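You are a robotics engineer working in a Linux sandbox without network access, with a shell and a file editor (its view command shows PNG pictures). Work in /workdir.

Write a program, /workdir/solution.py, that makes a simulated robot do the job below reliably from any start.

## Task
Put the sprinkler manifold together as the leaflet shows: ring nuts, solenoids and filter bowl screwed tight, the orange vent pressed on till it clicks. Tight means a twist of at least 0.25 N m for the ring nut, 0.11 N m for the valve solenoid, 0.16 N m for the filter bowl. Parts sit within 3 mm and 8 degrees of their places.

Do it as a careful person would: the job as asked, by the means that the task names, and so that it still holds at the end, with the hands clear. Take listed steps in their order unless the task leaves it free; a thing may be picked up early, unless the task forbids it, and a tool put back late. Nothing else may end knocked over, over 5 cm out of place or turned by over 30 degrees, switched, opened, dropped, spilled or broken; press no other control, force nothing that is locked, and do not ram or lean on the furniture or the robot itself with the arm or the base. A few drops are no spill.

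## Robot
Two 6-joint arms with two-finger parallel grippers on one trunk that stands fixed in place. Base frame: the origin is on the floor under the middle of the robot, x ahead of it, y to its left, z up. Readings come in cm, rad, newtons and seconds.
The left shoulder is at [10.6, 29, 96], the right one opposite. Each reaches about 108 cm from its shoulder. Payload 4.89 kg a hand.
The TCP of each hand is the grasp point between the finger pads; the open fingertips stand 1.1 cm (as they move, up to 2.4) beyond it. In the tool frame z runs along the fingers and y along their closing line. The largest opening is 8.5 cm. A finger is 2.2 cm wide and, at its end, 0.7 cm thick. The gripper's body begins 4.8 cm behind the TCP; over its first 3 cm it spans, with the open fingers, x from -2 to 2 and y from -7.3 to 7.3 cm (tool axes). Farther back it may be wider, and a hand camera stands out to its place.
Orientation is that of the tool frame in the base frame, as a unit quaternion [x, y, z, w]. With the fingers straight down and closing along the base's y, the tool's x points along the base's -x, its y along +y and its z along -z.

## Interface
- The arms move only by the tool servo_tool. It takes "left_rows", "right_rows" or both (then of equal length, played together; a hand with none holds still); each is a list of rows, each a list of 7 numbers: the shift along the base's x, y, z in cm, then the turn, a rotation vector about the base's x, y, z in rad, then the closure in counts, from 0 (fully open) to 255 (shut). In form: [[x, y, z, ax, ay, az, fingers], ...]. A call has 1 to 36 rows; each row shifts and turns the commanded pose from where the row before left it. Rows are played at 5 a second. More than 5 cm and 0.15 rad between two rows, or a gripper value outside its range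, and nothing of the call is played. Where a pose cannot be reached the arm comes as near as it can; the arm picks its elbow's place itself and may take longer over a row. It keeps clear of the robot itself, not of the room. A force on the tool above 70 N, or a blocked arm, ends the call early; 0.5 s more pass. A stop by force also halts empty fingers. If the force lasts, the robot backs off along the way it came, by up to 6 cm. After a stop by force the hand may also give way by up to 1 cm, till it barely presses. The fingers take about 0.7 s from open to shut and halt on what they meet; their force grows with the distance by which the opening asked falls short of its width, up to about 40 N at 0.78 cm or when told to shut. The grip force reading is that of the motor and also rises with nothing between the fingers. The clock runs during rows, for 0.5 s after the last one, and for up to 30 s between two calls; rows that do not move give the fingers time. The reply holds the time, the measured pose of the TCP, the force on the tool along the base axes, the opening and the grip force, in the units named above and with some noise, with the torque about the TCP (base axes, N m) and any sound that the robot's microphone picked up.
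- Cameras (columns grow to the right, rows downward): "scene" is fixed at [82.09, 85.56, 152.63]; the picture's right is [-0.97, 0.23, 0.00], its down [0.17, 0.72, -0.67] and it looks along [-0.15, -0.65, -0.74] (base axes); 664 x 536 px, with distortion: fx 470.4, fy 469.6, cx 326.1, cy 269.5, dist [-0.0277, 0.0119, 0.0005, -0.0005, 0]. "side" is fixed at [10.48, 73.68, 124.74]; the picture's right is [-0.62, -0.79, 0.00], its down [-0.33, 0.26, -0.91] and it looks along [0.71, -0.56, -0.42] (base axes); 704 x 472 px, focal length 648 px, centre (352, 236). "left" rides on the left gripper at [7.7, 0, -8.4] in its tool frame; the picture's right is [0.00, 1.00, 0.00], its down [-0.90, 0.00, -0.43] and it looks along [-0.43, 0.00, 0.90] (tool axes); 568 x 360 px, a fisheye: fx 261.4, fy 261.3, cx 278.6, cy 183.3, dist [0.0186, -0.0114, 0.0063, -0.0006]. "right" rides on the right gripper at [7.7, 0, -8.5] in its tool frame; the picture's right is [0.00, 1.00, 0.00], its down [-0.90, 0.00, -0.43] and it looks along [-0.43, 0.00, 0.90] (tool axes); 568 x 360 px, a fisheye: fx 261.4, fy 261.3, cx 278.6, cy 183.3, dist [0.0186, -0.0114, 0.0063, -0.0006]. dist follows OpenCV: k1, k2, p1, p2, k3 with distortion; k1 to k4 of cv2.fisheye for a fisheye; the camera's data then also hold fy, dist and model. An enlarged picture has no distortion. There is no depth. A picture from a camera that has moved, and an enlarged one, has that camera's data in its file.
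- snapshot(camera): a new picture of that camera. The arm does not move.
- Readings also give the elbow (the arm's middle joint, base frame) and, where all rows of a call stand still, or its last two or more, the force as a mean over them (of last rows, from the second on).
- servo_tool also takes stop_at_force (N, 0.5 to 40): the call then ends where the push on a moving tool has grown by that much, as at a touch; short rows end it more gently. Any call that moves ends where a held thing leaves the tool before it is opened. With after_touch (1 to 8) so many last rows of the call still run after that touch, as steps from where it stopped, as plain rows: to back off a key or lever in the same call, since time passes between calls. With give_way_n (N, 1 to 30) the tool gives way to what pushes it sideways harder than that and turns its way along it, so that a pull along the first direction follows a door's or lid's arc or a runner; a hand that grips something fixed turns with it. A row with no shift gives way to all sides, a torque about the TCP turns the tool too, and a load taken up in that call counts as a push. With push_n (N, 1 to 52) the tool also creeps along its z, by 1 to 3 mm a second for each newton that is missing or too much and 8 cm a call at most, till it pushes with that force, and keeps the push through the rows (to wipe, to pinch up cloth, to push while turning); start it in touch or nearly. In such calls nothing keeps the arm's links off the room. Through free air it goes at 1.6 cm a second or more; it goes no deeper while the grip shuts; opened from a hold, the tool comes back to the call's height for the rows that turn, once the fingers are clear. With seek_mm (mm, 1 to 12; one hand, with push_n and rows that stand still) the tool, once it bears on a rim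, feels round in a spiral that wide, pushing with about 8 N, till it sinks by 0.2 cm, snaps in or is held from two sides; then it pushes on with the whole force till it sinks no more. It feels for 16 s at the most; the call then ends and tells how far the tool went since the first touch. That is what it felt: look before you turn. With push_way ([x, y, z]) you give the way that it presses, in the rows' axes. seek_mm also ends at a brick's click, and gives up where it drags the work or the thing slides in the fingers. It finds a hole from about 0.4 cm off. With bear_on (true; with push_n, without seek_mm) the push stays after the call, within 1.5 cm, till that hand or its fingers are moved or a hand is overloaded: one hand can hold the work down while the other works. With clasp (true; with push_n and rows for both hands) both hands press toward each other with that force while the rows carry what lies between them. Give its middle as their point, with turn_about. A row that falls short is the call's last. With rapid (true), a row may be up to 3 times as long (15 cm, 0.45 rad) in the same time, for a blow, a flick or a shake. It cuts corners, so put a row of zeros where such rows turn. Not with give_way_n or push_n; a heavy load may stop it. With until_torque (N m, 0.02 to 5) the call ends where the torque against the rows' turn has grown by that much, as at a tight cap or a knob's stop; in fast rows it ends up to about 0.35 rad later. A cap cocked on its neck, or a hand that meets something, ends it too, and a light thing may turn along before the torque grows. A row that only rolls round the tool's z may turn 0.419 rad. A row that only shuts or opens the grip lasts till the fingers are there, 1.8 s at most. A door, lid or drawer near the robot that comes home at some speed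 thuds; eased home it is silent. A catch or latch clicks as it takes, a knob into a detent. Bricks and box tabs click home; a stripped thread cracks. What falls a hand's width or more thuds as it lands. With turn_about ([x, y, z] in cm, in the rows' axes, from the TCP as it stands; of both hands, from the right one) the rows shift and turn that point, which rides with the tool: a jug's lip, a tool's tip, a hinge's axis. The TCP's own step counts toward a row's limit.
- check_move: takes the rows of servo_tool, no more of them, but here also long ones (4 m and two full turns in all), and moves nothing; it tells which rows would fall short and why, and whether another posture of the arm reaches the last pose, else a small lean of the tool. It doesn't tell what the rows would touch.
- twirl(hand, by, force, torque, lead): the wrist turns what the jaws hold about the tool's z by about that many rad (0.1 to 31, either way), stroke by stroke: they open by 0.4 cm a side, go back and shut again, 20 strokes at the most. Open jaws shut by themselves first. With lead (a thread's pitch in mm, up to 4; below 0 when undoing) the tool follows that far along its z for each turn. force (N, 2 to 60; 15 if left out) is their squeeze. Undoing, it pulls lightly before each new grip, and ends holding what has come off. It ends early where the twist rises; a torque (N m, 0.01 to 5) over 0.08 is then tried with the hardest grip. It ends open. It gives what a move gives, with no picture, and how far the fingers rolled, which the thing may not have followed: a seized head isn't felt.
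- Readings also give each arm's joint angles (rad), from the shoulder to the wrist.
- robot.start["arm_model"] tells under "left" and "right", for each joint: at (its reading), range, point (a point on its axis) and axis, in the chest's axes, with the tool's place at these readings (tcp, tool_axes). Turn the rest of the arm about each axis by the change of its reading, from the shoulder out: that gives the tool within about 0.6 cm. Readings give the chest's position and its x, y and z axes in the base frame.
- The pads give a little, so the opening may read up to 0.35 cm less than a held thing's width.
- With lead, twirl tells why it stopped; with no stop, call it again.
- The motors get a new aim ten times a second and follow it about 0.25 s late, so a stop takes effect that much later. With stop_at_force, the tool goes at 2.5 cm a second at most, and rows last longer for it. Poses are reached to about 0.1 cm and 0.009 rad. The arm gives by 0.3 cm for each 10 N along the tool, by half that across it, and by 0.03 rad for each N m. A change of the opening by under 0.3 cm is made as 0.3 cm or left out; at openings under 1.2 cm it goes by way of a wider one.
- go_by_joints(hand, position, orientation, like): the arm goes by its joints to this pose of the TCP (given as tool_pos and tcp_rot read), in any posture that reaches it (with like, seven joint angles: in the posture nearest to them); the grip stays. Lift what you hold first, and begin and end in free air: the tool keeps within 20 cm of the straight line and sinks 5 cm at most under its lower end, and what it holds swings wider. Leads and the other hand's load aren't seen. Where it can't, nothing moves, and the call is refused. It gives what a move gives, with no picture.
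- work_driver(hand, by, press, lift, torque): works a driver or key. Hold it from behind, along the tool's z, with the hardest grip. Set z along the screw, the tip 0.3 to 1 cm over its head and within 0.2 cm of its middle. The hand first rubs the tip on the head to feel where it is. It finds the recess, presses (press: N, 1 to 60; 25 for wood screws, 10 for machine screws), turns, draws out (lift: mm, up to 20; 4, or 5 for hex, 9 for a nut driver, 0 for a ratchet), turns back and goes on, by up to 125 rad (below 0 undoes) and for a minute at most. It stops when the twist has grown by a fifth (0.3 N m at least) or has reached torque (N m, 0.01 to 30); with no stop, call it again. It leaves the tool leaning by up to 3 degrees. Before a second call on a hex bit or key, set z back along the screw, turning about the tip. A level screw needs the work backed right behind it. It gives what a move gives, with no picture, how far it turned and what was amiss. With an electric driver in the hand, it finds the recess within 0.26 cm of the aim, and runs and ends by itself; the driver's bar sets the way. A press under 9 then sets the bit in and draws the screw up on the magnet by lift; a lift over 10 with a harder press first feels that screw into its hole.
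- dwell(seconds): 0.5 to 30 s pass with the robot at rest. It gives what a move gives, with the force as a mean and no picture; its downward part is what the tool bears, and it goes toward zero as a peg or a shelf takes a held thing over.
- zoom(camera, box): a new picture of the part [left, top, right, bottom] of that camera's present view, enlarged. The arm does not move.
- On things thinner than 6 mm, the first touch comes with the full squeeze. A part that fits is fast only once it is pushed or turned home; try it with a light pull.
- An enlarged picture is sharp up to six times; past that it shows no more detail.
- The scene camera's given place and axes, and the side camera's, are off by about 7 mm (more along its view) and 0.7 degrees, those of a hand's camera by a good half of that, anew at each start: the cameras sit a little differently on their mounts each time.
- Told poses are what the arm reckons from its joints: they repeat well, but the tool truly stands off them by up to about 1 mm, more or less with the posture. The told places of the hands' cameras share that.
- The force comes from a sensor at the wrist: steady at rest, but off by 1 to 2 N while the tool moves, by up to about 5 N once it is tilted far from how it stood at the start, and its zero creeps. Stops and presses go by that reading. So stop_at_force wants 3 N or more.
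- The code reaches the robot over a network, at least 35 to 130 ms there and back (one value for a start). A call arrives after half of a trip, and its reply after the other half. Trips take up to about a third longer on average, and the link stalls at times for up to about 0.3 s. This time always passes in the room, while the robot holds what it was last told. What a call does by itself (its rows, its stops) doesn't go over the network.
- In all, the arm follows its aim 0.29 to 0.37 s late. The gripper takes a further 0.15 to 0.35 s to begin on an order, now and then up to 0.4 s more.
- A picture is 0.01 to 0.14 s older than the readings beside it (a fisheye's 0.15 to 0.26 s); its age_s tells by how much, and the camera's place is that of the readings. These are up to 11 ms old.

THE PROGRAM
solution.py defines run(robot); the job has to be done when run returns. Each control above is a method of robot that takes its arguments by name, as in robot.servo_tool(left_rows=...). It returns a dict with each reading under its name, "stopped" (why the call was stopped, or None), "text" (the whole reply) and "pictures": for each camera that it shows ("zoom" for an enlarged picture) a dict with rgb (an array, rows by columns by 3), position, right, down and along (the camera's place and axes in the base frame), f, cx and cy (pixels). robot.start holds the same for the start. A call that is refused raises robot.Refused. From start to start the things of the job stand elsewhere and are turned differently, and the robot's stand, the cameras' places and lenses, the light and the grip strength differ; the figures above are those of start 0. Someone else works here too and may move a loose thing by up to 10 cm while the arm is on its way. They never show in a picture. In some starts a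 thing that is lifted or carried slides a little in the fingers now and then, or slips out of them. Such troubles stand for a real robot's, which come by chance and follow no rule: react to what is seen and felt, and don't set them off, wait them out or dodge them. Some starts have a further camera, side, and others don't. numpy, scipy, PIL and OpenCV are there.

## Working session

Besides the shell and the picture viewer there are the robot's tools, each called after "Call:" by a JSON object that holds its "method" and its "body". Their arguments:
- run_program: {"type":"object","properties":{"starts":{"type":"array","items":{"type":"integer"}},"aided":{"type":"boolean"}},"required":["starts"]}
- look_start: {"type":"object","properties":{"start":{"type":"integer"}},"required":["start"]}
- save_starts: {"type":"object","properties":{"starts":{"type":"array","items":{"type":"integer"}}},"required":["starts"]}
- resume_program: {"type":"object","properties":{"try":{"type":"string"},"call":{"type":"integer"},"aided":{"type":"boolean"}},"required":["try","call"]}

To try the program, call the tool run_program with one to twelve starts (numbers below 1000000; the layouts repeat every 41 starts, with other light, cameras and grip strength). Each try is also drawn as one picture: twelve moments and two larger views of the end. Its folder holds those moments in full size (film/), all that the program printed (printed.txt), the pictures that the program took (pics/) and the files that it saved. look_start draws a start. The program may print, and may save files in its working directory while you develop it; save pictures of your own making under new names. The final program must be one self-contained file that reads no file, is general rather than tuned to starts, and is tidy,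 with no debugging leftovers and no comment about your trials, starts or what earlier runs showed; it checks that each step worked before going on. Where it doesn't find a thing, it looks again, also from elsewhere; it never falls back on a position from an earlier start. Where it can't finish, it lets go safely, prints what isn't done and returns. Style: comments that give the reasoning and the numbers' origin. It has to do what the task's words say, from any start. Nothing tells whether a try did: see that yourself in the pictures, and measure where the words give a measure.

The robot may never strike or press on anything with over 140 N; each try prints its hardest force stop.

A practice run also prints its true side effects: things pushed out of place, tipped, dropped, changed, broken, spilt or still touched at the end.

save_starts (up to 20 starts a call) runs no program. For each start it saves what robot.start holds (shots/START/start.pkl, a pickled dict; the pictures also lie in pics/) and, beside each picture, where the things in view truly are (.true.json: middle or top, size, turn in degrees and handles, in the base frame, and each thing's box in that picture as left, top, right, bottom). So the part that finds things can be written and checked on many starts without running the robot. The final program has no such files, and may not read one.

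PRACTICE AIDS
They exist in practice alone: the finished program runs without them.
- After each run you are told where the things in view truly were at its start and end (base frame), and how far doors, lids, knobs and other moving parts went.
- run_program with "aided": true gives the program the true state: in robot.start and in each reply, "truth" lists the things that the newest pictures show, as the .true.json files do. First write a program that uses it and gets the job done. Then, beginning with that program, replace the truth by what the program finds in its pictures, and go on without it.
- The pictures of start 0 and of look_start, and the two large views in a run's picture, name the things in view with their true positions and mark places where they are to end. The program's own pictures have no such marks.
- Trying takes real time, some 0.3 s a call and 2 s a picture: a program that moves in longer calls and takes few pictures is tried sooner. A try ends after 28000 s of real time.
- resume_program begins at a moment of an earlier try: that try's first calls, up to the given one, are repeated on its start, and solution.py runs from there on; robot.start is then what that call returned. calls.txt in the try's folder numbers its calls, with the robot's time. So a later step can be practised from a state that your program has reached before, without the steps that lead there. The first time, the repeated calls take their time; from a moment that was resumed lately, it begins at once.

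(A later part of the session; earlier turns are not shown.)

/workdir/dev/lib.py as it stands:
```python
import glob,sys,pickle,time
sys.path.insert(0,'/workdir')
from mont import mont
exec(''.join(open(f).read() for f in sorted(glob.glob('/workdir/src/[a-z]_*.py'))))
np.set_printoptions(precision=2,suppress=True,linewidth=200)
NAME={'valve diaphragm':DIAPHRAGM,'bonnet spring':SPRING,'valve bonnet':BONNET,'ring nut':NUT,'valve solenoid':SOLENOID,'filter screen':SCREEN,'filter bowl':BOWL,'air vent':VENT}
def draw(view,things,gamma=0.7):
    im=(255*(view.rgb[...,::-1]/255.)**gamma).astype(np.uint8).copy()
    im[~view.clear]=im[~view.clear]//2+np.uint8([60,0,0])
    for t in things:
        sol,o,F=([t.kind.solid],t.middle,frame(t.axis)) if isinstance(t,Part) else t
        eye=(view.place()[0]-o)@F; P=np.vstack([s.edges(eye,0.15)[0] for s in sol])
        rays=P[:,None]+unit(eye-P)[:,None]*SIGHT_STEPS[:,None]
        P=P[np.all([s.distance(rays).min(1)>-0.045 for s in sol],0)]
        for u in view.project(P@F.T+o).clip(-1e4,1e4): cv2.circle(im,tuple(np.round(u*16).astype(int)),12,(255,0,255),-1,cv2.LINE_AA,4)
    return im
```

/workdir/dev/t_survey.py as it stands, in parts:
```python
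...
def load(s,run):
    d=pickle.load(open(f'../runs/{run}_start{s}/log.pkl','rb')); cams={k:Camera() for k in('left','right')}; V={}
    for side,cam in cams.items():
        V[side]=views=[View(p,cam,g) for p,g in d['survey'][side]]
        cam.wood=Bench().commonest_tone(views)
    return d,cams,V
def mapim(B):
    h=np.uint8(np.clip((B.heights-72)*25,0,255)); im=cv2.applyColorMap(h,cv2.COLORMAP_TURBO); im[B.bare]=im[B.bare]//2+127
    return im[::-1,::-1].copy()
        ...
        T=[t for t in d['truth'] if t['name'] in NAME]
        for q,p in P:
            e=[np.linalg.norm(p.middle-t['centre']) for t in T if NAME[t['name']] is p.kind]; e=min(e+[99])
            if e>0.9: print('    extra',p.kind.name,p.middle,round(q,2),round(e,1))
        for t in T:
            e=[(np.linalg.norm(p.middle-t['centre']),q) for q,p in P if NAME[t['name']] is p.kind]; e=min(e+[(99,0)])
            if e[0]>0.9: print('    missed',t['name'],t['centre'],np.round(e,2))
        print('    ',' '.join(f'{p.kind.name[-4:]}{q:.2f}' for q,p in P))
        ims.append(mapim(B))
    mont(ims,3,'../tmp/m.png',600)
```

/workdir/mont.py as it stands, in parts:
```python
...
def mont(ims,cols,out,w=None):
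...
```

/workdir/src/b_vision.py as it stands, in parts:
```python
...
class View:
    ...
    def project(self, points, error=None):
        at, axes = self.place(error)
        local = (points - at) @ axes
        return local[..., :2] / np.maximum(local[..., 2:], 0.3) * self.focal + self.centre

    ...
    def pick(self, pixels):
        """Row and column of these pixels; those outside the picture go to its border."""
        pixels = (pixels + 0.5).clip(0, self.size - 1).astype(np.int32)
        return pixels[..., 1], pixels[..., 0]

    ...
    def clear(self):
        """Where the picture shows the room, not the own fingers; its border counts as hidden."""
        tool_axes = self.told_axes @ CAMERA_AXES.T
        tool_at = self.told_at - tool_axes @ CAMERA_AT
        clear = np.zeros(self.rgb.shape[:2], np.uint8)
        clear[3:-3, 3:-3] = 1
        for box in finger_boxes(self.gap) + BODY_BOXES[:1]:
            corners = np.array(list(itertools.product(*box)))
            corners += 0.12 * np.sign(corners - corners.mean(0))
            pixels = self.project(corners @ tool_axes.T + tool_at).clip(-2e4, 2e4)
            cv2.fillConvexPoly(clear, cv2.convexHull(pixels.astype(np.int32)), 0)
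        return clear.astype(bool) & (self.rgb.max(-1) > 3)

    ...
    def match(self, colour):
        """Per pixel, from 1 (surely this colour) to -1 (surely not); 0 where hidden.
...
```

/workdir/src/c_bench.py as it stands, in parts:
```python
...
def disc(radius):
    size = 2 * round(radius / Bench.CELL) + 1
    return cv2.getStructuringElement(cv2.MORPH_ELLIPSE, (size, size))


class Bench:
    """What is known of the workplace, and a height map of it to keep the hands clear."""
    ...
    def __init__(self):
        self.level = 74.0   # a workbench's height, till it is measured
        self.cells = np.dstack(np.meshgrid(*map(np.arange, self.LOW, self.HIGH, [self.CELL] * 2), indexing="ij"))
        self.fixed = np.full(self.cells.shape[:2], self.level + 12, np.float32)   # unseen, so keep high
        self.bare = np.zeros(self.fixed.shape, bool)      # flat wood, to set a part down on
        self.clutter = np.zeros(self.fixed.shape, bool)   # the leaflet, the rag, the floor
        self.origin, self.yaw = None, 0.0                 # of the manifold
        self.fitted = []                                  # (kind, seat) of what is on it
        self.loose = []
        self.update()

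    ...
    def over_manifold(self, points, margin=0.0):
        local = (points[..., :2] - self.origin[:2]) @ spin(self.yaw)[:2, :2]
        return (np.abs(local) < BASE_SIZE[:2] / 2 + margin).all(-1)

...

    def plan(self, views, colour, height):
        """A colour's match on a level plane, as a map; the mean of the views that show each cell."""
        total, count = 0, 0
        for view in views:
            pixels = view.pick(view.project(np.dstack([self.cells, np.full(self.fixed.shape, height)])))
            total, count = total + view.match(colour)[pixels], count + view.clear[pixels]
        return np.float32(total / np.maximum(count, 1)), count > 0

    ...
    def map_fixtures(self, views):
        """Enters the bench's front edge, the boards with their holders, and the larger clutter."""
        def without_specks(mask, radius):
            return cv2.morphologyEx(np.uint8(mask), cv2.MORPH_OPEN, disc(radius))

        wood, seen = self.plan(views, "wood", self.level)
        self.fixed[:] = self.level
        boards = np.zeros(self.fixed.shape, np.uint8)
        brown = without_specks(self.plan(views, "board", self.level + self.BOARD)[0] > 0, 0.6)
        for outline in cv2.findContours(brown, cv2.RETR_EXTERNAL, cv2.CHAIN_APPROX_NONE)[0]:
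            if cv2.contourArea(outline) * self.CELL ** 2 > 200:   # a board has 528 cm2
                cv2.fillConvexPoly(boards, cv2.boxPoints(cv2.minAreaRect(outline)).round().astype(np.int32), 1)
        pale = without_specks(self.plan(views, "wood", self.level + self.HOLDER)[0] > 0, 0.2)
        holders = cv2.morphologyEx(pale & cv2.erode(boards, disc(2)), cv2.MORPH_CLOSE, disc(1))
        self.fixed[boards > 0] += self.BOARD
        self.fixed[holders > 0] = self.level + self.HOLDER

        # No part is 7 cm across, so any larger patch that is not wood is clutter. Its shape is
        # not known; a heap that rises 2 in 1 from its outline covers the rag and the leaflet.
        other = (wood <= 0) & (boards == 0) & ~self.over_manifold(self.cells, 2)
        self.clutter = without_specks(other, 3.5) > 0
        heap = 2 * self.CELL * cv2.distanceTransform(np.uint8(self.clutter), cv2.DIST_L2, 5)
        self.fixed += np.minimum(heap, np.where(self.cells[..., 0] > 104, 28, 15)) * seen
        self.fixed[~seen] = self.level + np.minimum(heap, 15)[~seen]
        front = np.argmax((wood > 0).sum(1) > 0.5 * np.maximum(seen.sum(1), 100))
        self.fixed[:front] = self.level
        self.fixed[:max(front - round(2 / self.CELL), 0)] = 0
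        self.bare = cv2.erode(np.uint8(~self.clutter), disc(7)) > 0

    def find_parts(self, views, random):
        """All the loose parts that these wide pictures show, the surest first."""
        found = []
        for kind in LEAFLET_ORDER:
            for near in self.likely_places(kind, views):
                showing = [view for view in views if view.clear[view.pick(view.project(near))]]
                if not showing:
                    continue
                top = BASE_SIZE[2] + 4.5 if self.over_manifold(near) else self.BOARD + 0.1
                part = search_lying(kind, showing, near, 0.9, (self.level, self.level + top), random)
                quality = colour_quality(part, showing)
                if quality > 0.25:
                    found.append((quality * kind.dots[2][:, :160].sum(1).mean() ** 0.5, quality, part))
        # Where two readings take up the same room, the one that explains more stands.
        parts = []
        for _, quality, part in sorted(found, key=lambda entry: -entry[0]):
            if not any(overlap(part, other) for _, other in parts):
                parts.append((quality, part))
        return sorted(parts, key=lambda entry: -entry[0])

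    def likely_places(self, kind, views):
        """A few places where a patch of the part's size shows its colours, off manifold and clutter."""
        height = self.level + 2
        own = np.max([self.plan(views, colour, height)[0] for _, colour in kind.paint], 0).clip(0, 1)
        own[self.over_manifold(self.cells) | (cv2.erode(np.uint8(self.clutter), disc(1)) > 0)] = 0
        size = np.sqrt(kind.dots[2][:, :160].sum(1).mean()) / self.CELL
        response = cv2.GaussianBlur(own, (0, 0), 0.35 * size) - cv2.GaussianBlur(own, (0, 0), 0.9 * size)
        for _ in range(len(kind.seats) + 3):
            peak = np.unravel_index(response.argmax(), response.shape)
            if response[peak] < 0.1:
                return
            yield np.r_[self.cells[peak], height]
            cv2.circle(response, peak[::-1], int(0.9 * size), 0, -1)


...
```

View /workdir/tmp/m.png

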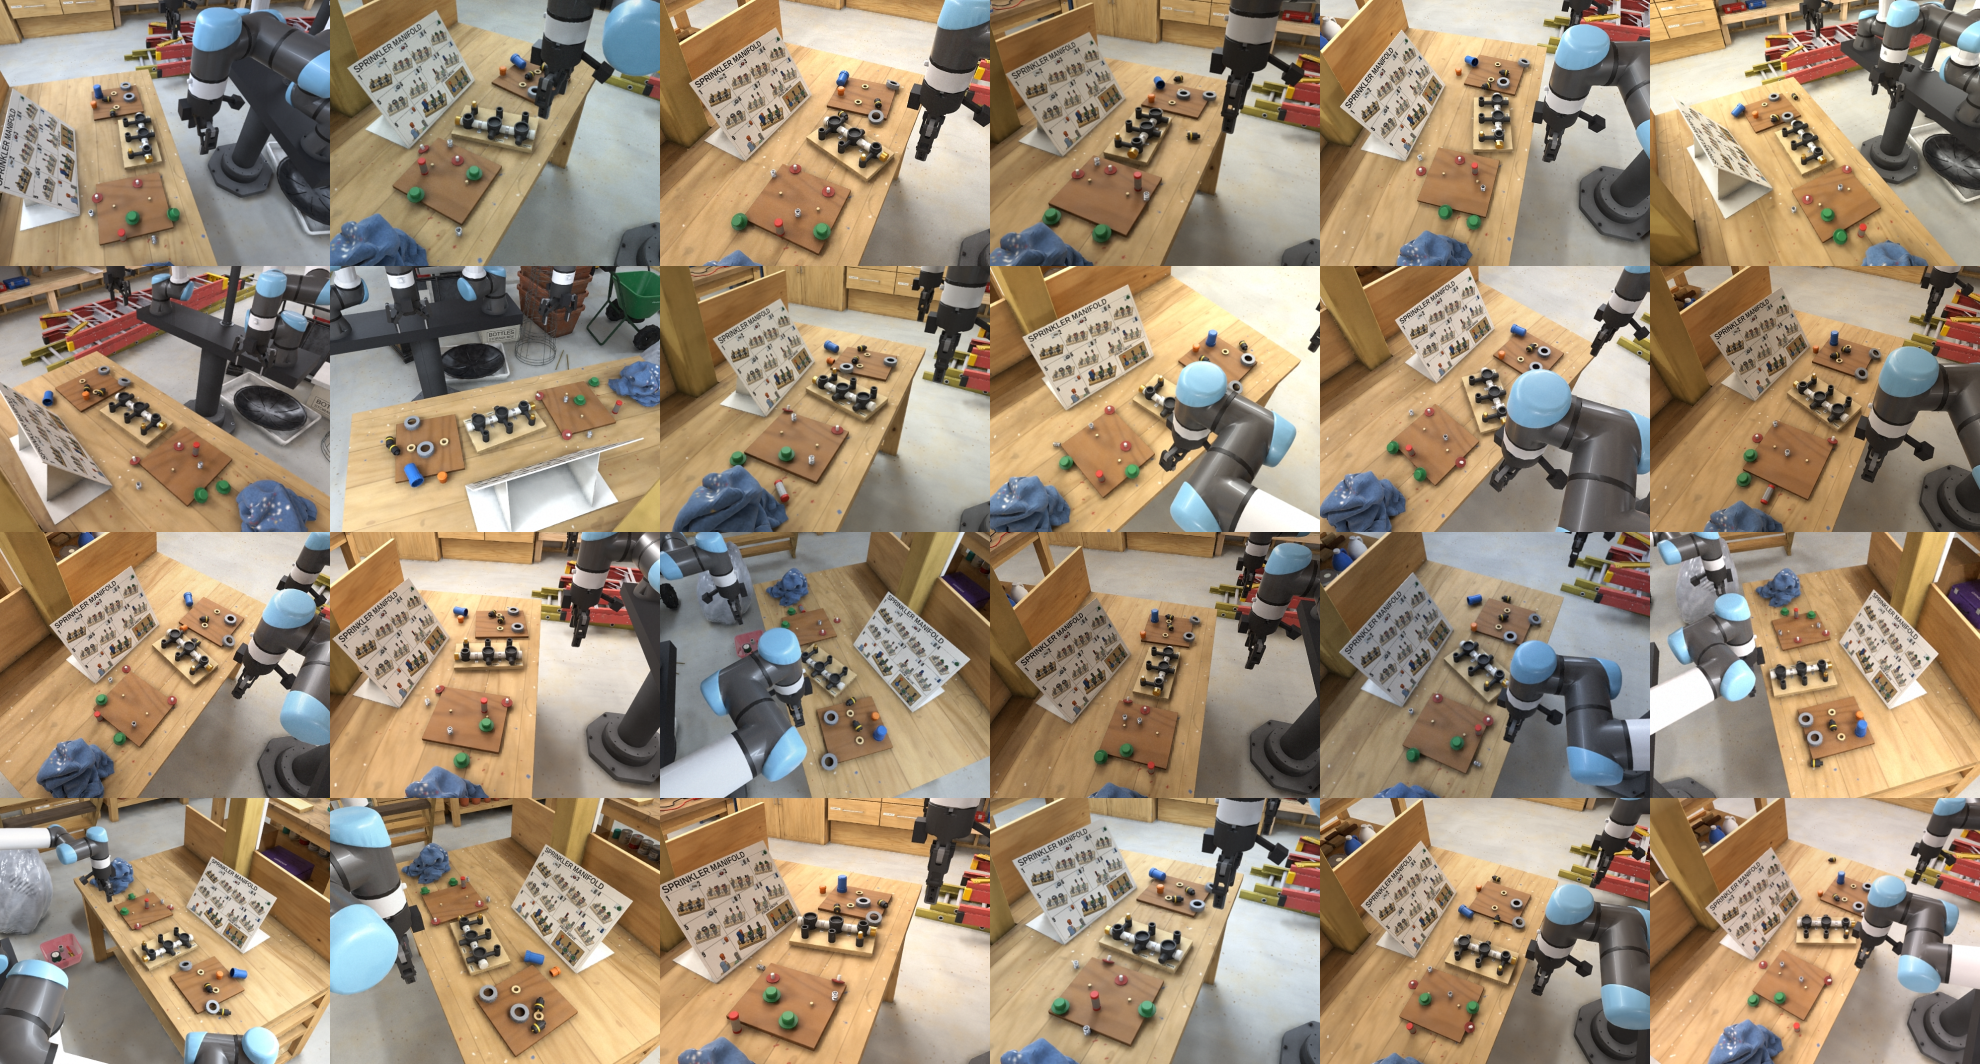

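```bash
cd /workdir/dev; cat > t_plan.py <<'E'
from t_survey import *
ims=[]
for s in (0,8,26):
    d,cams,V=load(s,'013'); B=Bench()
    for v in V['left']+V['right']:
        px=v.pick(v.project(np.dstack([B.cells,np.full(B.fixed.shape,74.)])))
        im=v.rgb[px][...,::-1].copy(); im[~v.clear[px]]=0
        other=((v.match('wood')<=0)&(v.match('board')<=0)&v.clear)[px]
        im[other]=im[other]//2+np.uint8([127,0,0])
        ims.append(im[::-1,::-1].copy())
mont(ims[:14],4,'../tmp/m.png',480)
E
python3 t_plan.py
```

```text
(no output)
```

View /workdir/tmp/m.png

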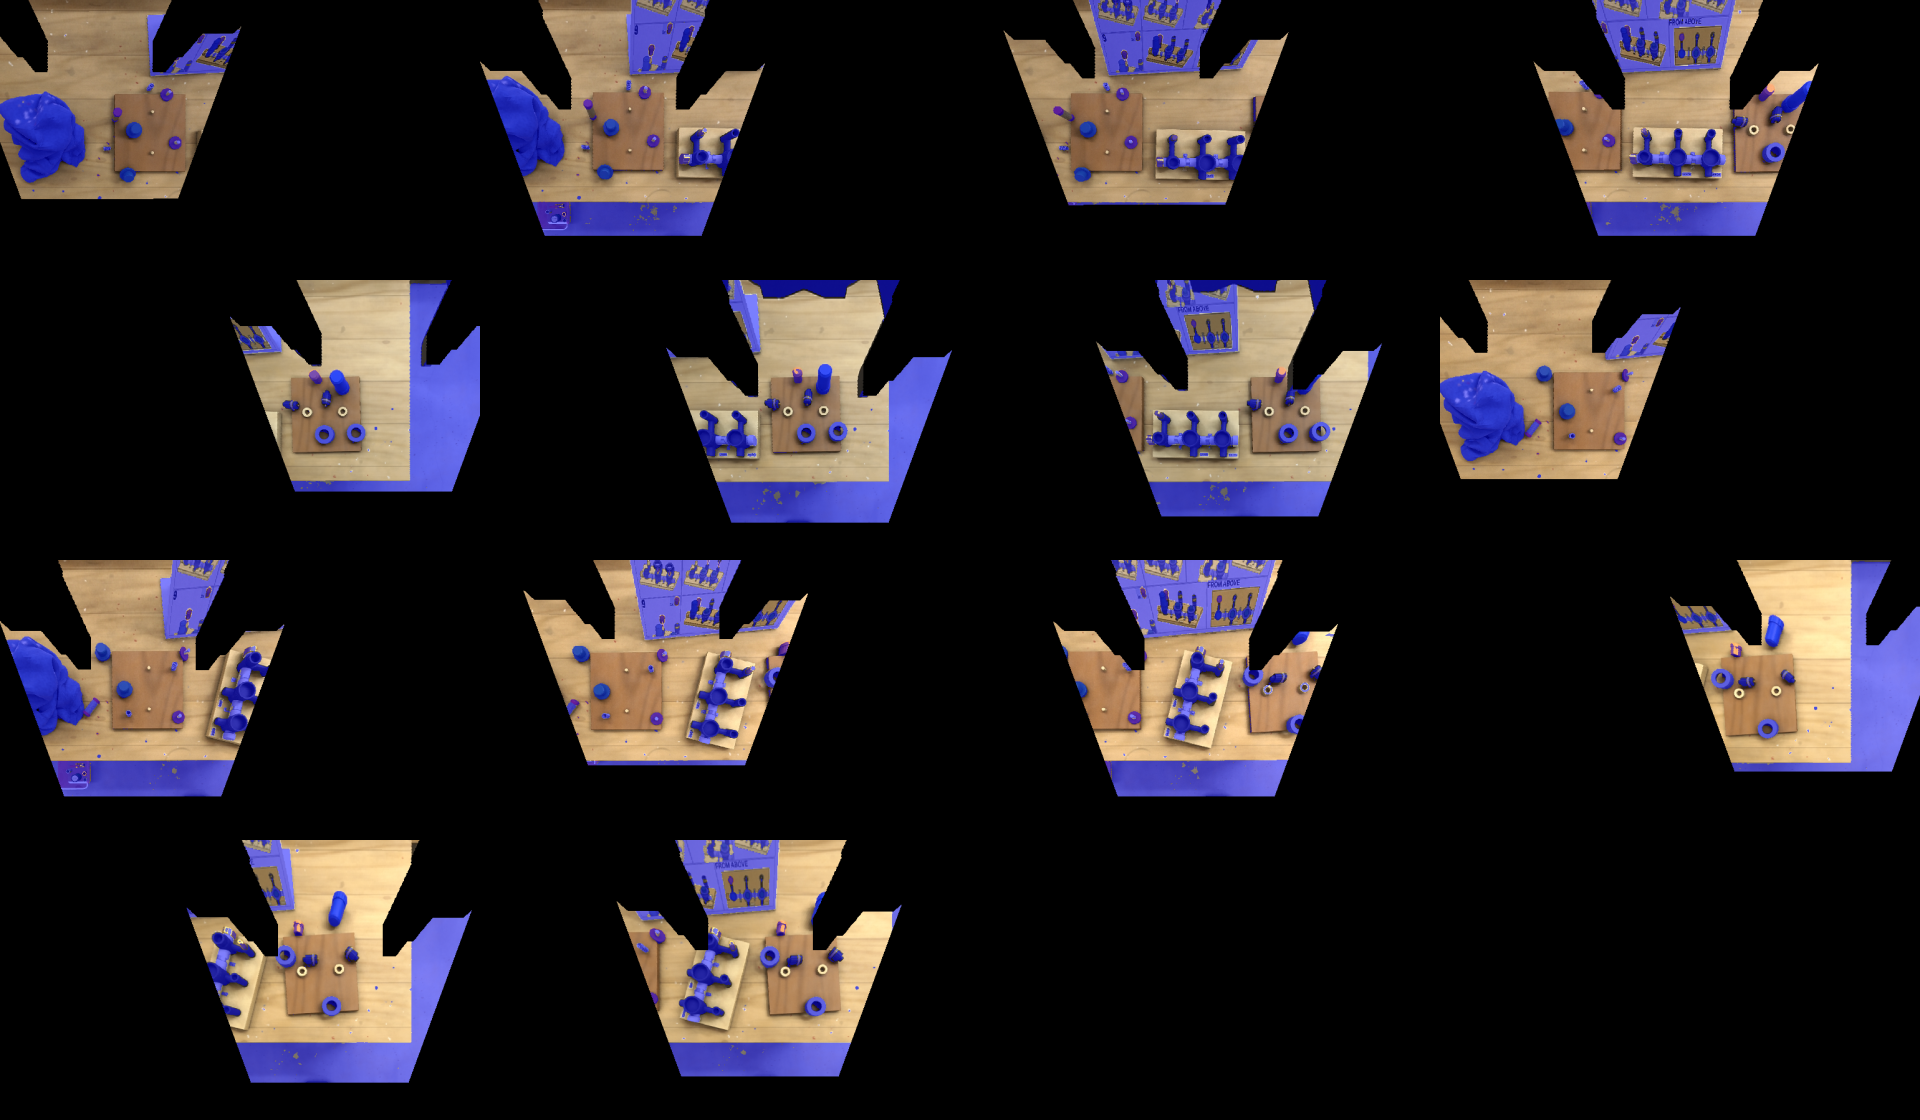

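```bash
cd /workdir; python3 - <<'E'
p='src/c_bench.py'; s=open(p).read()
a=s.index("        # No part is 7 cm across"); b=s.index("    def find_parts")
s=s[:a]+'''        # No part is 7 cm across, so any larger patch that is not wood is clutter. The leaflet
        # has pictures of wood on it, so holes are filled, and so is all that lies behind it.
        votes = 0
        for view in views:
            other = np.uint8((np.maximum(view.match("wood"), view.match("board")) <= 0) & view.clear)
            cv2.drawContours(other, cv2.findContours(other, cv2.RETR_EXTERNAL, cv2.CHAIN_APPROX_NONE)[0], -1, 1, -1)
            pixels = self.pixels(view, self.level)
            votes = votes + (2.0 * other[pixels] - 0.9) * view.clear[pixels]
        clutter = without_specks((votes >= 0) & (boards == 0) & ~self.over_manifold(self.cells, 0.5), 3.5)
        far = self.cells[:, 0, 0] > self.origin[0] + 20
        clutter[far] = np.maximum.accumulate(clutter[far])
        front = np.argmax((wood > 0).sum(1) > 0.5 * np.maximum(seen.sum(1), 100))
        clutter[:front] = 1
        self.open = cv2.distanceTransform(1 - clutter, cv2.DIST_L2, 5) * self.CELL

        # Its height is not seen. A heap that rises 2 in 1 from the outline covers the rag, which
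        # is 14 cm high, and the leaflet, which leans back and is 28 cm high.
        clutter[:front] = 0
        heap = 2 * self.CELL * cv2.distanceTransform(clutter, cv2.DIST_L2, 5)
        self.fixed += np.minimum(heap, np.where(far, 28, 15)[:, None])
        self.fixed[:max(front - round(2 / self.CELL), 0)] = 0

'''+s[b:]
s=s.replace('''        self.bare = np.zeros(self.fixed.shape, bool)      # flat wood, to set a part down on
        self.clutter = np.zeros(self.fixed.shape, bool)   # the leaflet, the rag, the floor
''','''        self.open = np.zeros(self.fixed.shape)   # how far it is to the leaflet, the rag or an edge
''')
s=s.replace('''    def plan(self, views, colour, height):''','''    def pixels(self, view, height):
        """Where a picture shows each cell of a level plane."""
        return view.pick(view.project(np.dstack([self.cells, np.full(self.fixed.shape, height)])))

    def plan(self, views, colour, height):''')
s=s.replace("pixels = view.pick(view.project(np.dstack([self.cells, np.full(self.fixed.shape, height)])))\n            total","pixels = self.pixels(view, height)\n            total")
s=s.replace('''        own[self.over_manifold(self.cells) | (cv2.erode(np.uint8(self.clutter), disc(1)) > 0)] = 0
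''','''        own[self.over_manifold(self.cells)] = 0
''')
s=s.replace('''        for _ in range(len(kind.seats) + 3):''','''        response[self.open < 0.8] = 0
        for _ in range(len(kind.seats) + 3):''')
open(p,'w').write(s)
p='src/b_vision.py'; s=open(p).read()
s=s.replace("corners += 0.12 * np.sign(corners - corners.mean(0))","corners += (0.12 if self.camera.error.any() else 0.7) * np.sign(corners - corners.mean(0))")
open(p,'w').write(s)
E
cd dev; sed -i 's/im\[B.bare\]=im\[B.bare\]\/\/2+127/m=B.open>7; im[m]=im[m]\/\/2+127/' t_survey.py
python3 - <<'E'
s=open('t_survey.py').read()
a=s.index("        for q,p in P:\n"); b=s.index("        ims.append")
s=s[:a]+'''        o=[]
        for q,p in P:
            e=[np.linalg.norm(p.middle-t['centre']) for t in T if NAME[t['name']] is p.kind]; e=min(e+[99])
            o.append(f'{p.kind.name.split()[-1][:3]}{q:.2f}'+(f'!({p.middle[0]:.0f},{p.middle[1]:.0f})' if e>1.5 else ''))
        for t in T:
            if min([np.linalg.norm(p.middle-t['centre']) for q,p in P if NAME[t['name']] is p.kind]+[99])>1.5: o.append(f"MISS {t['name']}{t['centre']}")
        print('   ',*o)
'''+s[b:]
open('t_survey.py','w').write(s)
E
OMP_NUM_THREADS=1 python3 t_survey.py
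```

```text
0 0.75 [-0.1 -0.3] -1.0 [2.98 0.74 8.43]
    bon0.99 bon0.95 spr0.91 dia0.87 nut0.87!(90,92) ven0.86 nut0.85!(104,20) nut0.83!(102,95) nut0.83!(95,94) sol0.73!(87,94) bow0.71 spr0.70 sol0.66!(97,96) dia0.66!(106,93) spr0.66!(103,5) spr0.56!(85,0) dia0.56!(85,94) sol0.55!(102,35) scr0.36!(103,21) MISS valve diaphragm[94.7, 41.5, 76.2] MISS filter screen[87.4, 57.4, 78.1] MISS ring nut[76.0, -10.9, 76.1] MISS valve solenoid[87.2, -11.5, 76.5] MISS ring nut[76.6, -20.7, 76.1] MISS valve solenoid[85.2, -0.5, 76.5]
4 0.76 [-0.2  0.4] 0.0 [2.62 0.64 6.71]
    bon0.94 bon0.91 nut0.91 spr0.87 spr0.85 nut0.84!(108,-2) nut0.83!(78,89) nut0.73!(114,-2) ven0.70 spr0.67!(86,-3) sol0.67!(73,88) nut0.65!(106,14) spr0.64!(76,-8) scr0.55!(77,89) bow0.51 sol0.49!(105,34) MISS valve diaphragm[85.3, 34.2, 76.2] MISS valve diaphragm[98.0, 41.4, 75.0] MISS filter screen[78.5, 37.8, 78.1] MISS ring nut[77.8, -8.9, 76.1] MISS valve solenoid[84.7, -4.8, 76.5] MISS valve solenoid[78.6, -15.4, 76.5]
7 0.68 [-0.2 -0.4] -1.0 [2.88 0.67 8.04]
    bon0.99 bon0.97 dia0.94 spr0.90 bow0.89 nut0.87!(105,19) spr0.84 spr0.80!(81,-19) nut0.78!(105,43) nut0.77!(103,32) nut0.70 spr0.68!(104,4) sol0.61!(104,40) sol0.53!(104,34) ven0.50 scr0.36!(104,19) scr0.33!(105,31) MISS valve diaphragm[95.7, 41.8, 75.9] MISS filter screen[89.9, 65.5, 76.9] MISS valve solenoid[85.1, -16.9, 76.5] MISS ring nut[74.5, -10.3, 76.1] MISS valve solenoid[80.6, -18.8, 75.3]
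8 0.7 [0.2 0.1] 2.0 [2.56 0.65 7.77]
    bon0.95 scr0.90 bon0.90 nut0.89 nut0.89!(91,94) dia0.87 bow0.86 nut0.84!(106,0) spr0.75!(116,1) spr0.74!(87,-19) sol0.73!(85,93) nut0.67!(102,15) dia0.66!(106,94) sol0.66!(95,96) scr0.54!(103,94) ven0.35 MISS bonnet spring[75.3, 52.2, 76.3] MISS valve diaphragm[94.0, 34.7, 75.8] MISS bonnet spring[89.3, 38.6, 76.3] MISS valve solenoid[85.7, -6.5, 76.5] MISS ring nut[71.8, -12.6, 76.1] MISS valve solenoid[87.2, -18.7, 76.5]
11 0.63 [0.  0.1] -2.0 [2.67 0.67 7.32]
    bon0.92 bon0.92 scr0.89 nut0.87!(118,-11) nut0.85!(103,96) nut0.82!(105,-11) nut0.80!(106,4) nut0.78!(99,94) spr0.78 bow0.76 spr0.69!(85,-14) dia0.65!(106,93) ven0.62 spr0.57!(108,-1) sol0.43!(73,-16) MISS valve diaphragm[72.0, 34.6, 75.8] MISS valve diaphragm[97.2, 44.9, 75.0] MISS bonnet spring[93.6, 37.9, 76.3] MISS ring nut[73.1, -1.4, 75.8] MISS valve solenoid[87.9, -7.2, 76.5] MISS ring nut[71.5, -17.0, 75.9] MISS valve solenoid[84.8, -13.3, 76.5]
18 0.64 [-0.2 -0.3] -2.0 [2.68 0.64 6.24]
    bon0.98 spr0.88 nut0.87!(103,94) nut0.84!(91,94) bon0.83 nut0.82!(95,93) nut0.80!(99,93) sol0.78!(85,93) spr0.76!(115,-4) sol0.72!(125,18) nut0.67!(108,12) sol0.67!(95,96) spr0.63!(82,-15) dia0.62!(106,93) bow0.59 spr0.49!(92,14) sol0.47 scr0.46!(113,12) sol0.36!(110,16) dia0.34!(115,11) ven0.33 MISS valve diaphragm[74.3, 35.8, 76.2] MISS bonnet spring[92.9, 59.8, 75.1] MISS valve diaphragm[96.8, 40.9, 75.6] MISS filter screen[85.2, 46.5, 78.1] MISS ring nut[80.6, 1.8, 75.8] MISS valve solenoid[81.9, -13.9, 76.5] MISS ring nut[77.9, -22.1, 75.9]
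24 0.7 [0.  0.1] -1.0 [2.48 0.64 6.  ]
    bon0.94 bon0.90 nut0.88!(110,-3) nut0.87!(93,93) spr0.87 nut0.85!(102,95) bow0.84!(96,-13) spr0.84!(115,-4) spr0.84!(92,-25) nut0.78!(99,94) ven0.77 nut0.72!(107,12) sol0.71!(84,93) sol0.67!(96,18) spr0.65!(99,18) dia0.63!(106,93) sol0.39 MISS valve diaphragm[86.0, 34.8, 75.9] MISS bonnet spring[72.1, 47.6, 76.3] MISS valve diaphragm[99.1, 43.6, 75.0] MISS filter screen[90.1, 60.0, 76.9] MISS ring nut[72.6, -3.0, 76.1] MISS valve solenoid[92.5, -23.9, 75.3] MISS ring nut[72.2, -16.3, 76.1] MISS filter bowl[93.0, -13.6, 77.2]
26 0.84 [-0.2 -0.4] 0.0 [2.73 0.63 7.95]
    bon0.97 spr0.92 bon0.89 dia0.88 dia0.83 nut0.82!(103,42) spr0.82 bow0.81 nut0.80 nut0.80 nut0.77!(109,18) ven0.76 spr0.69!(113,13) sol0.54!(114,9) nut0.50!(114,5) dia0.46!(115,3) scr0.45!(112,4) scr0.39!(108,18) sol0.39 sol0.38 bon0.36!(116,7) MISS filter screen[75.6, 70.8, 76.9]
```

View /workdir/tmp/m.png

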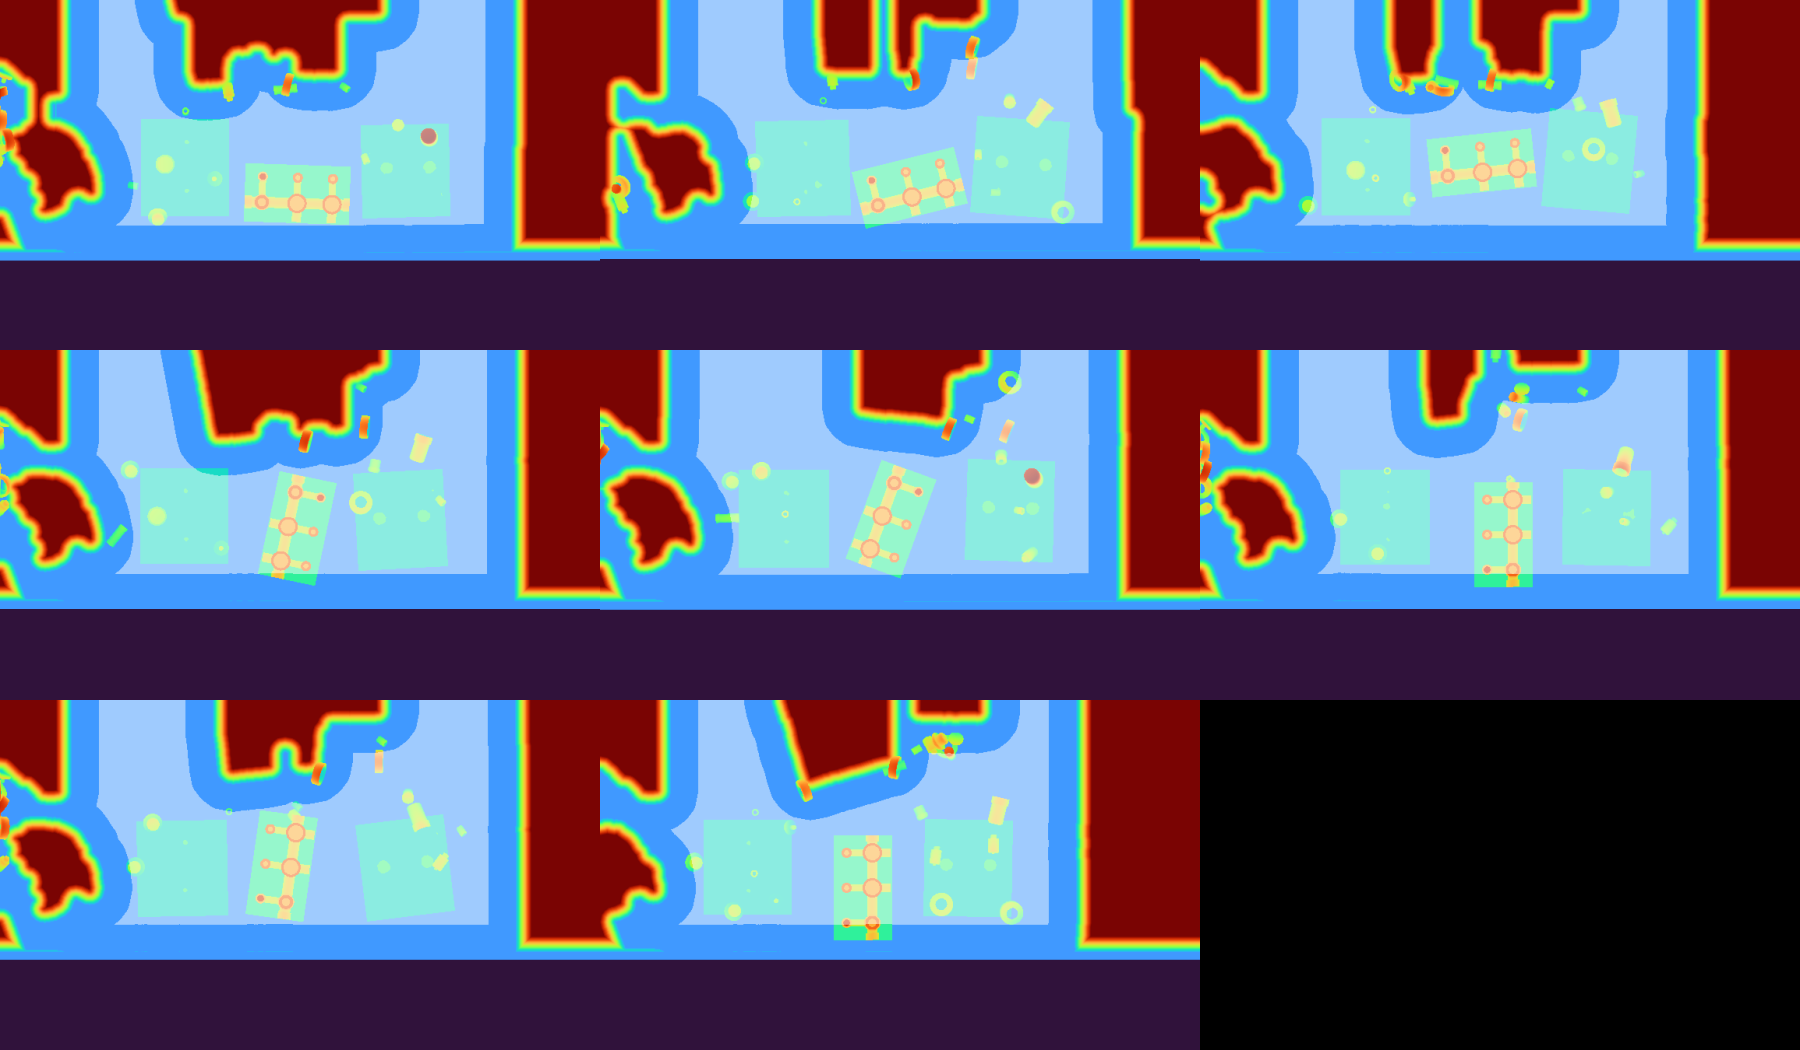

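View /workdir/shots/8/pics/000_scene.png

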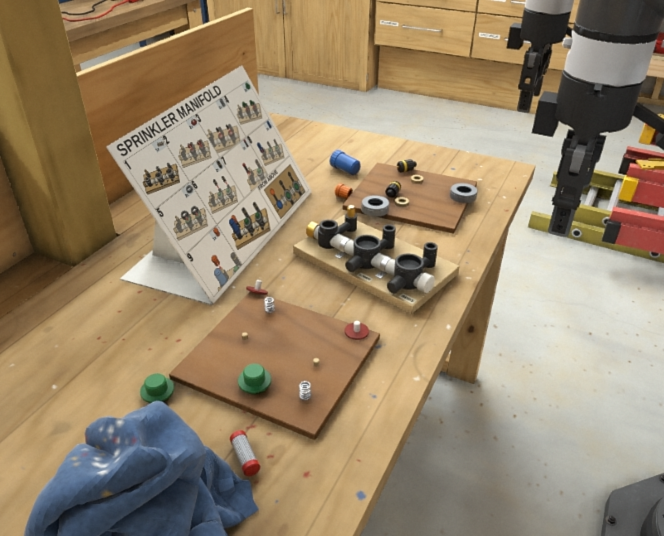

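```bash
cd /workdir; cat shots/8/pics/000_scene.json; ls shots/8/pics
```

```text
{"position": [47.15, 100.9, 138.41], "right": [-0.8914, -0.4531, 0.0], "down": [-0.2659, 0.5232, -0.8097], "along": [0.3669, -0.7218, -0.5869], "f": 592.1, "cx": 326.1, "cy": 269.5, "fy": 591.1, "dist": [-0.0277, 0.0119, 0.0005, -0.0005, 0], "model": "radial", "age_s": 0.03}000_left.json
000_left.png
000_left.true.json
000_right.json
000_right.png
000_right.true.json
000_scene.json
000_scene.png
000_scene.true.json
000_side.json
000_side.png
000_side.true.json
```

```bash
cd /workdir; python3 - <<'E'
import json,numpy as np
from scipy.optimize import least_squares
c=json.load(open('shots/8/pics/000_scene.json')); A=np.array([c['right'],c['down'],c['along']]).T; P=np.array(c['position'])
px=np.array([(213,303),(312,191),(243,66),(108,147)],float)
def corners(x):
    cx,cy,yaw,W,H,lean=x; a=np.array([-np.sin(yaw),np.cos(yaw),0]); b=np.array([np.cos(yaw),np.sin(yaw),0]); o=np.array([cx,cy,74.1]); u=H*(np.sin(lean)*b+np.cos(lean)*np.array([0,0,1]))
    return np.array([o+a*W/2,o-a*W/2,o-a*W/2+u,o+a*W/2+u])
def res(x):
    l=(corners(x)-P)@A; return (l[:,:2]/l[:,2:]*c['f']+[c['cx'],c['cy']]-px).ravel()
r=least_squares(res,[103,20,0,40,30,.5]); print(r.x,r.fun.round(1),corners(r.x).round(1))
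E
```

```text
[1.02084016e+02 1.77864795e+01 8.70031054e-02 4.32777543e+01
 3.03010640e+01 5.24482854e-01] [ 0.1  0.  -0.1 -0.1  0.1  0.1 -0.1 -0.1] [[100.2  39.3  74.1]
 [104.   -3.8  74.1]
 [119.1  -2.5 100.3]
 [115.3  40.7 100.3]]
```

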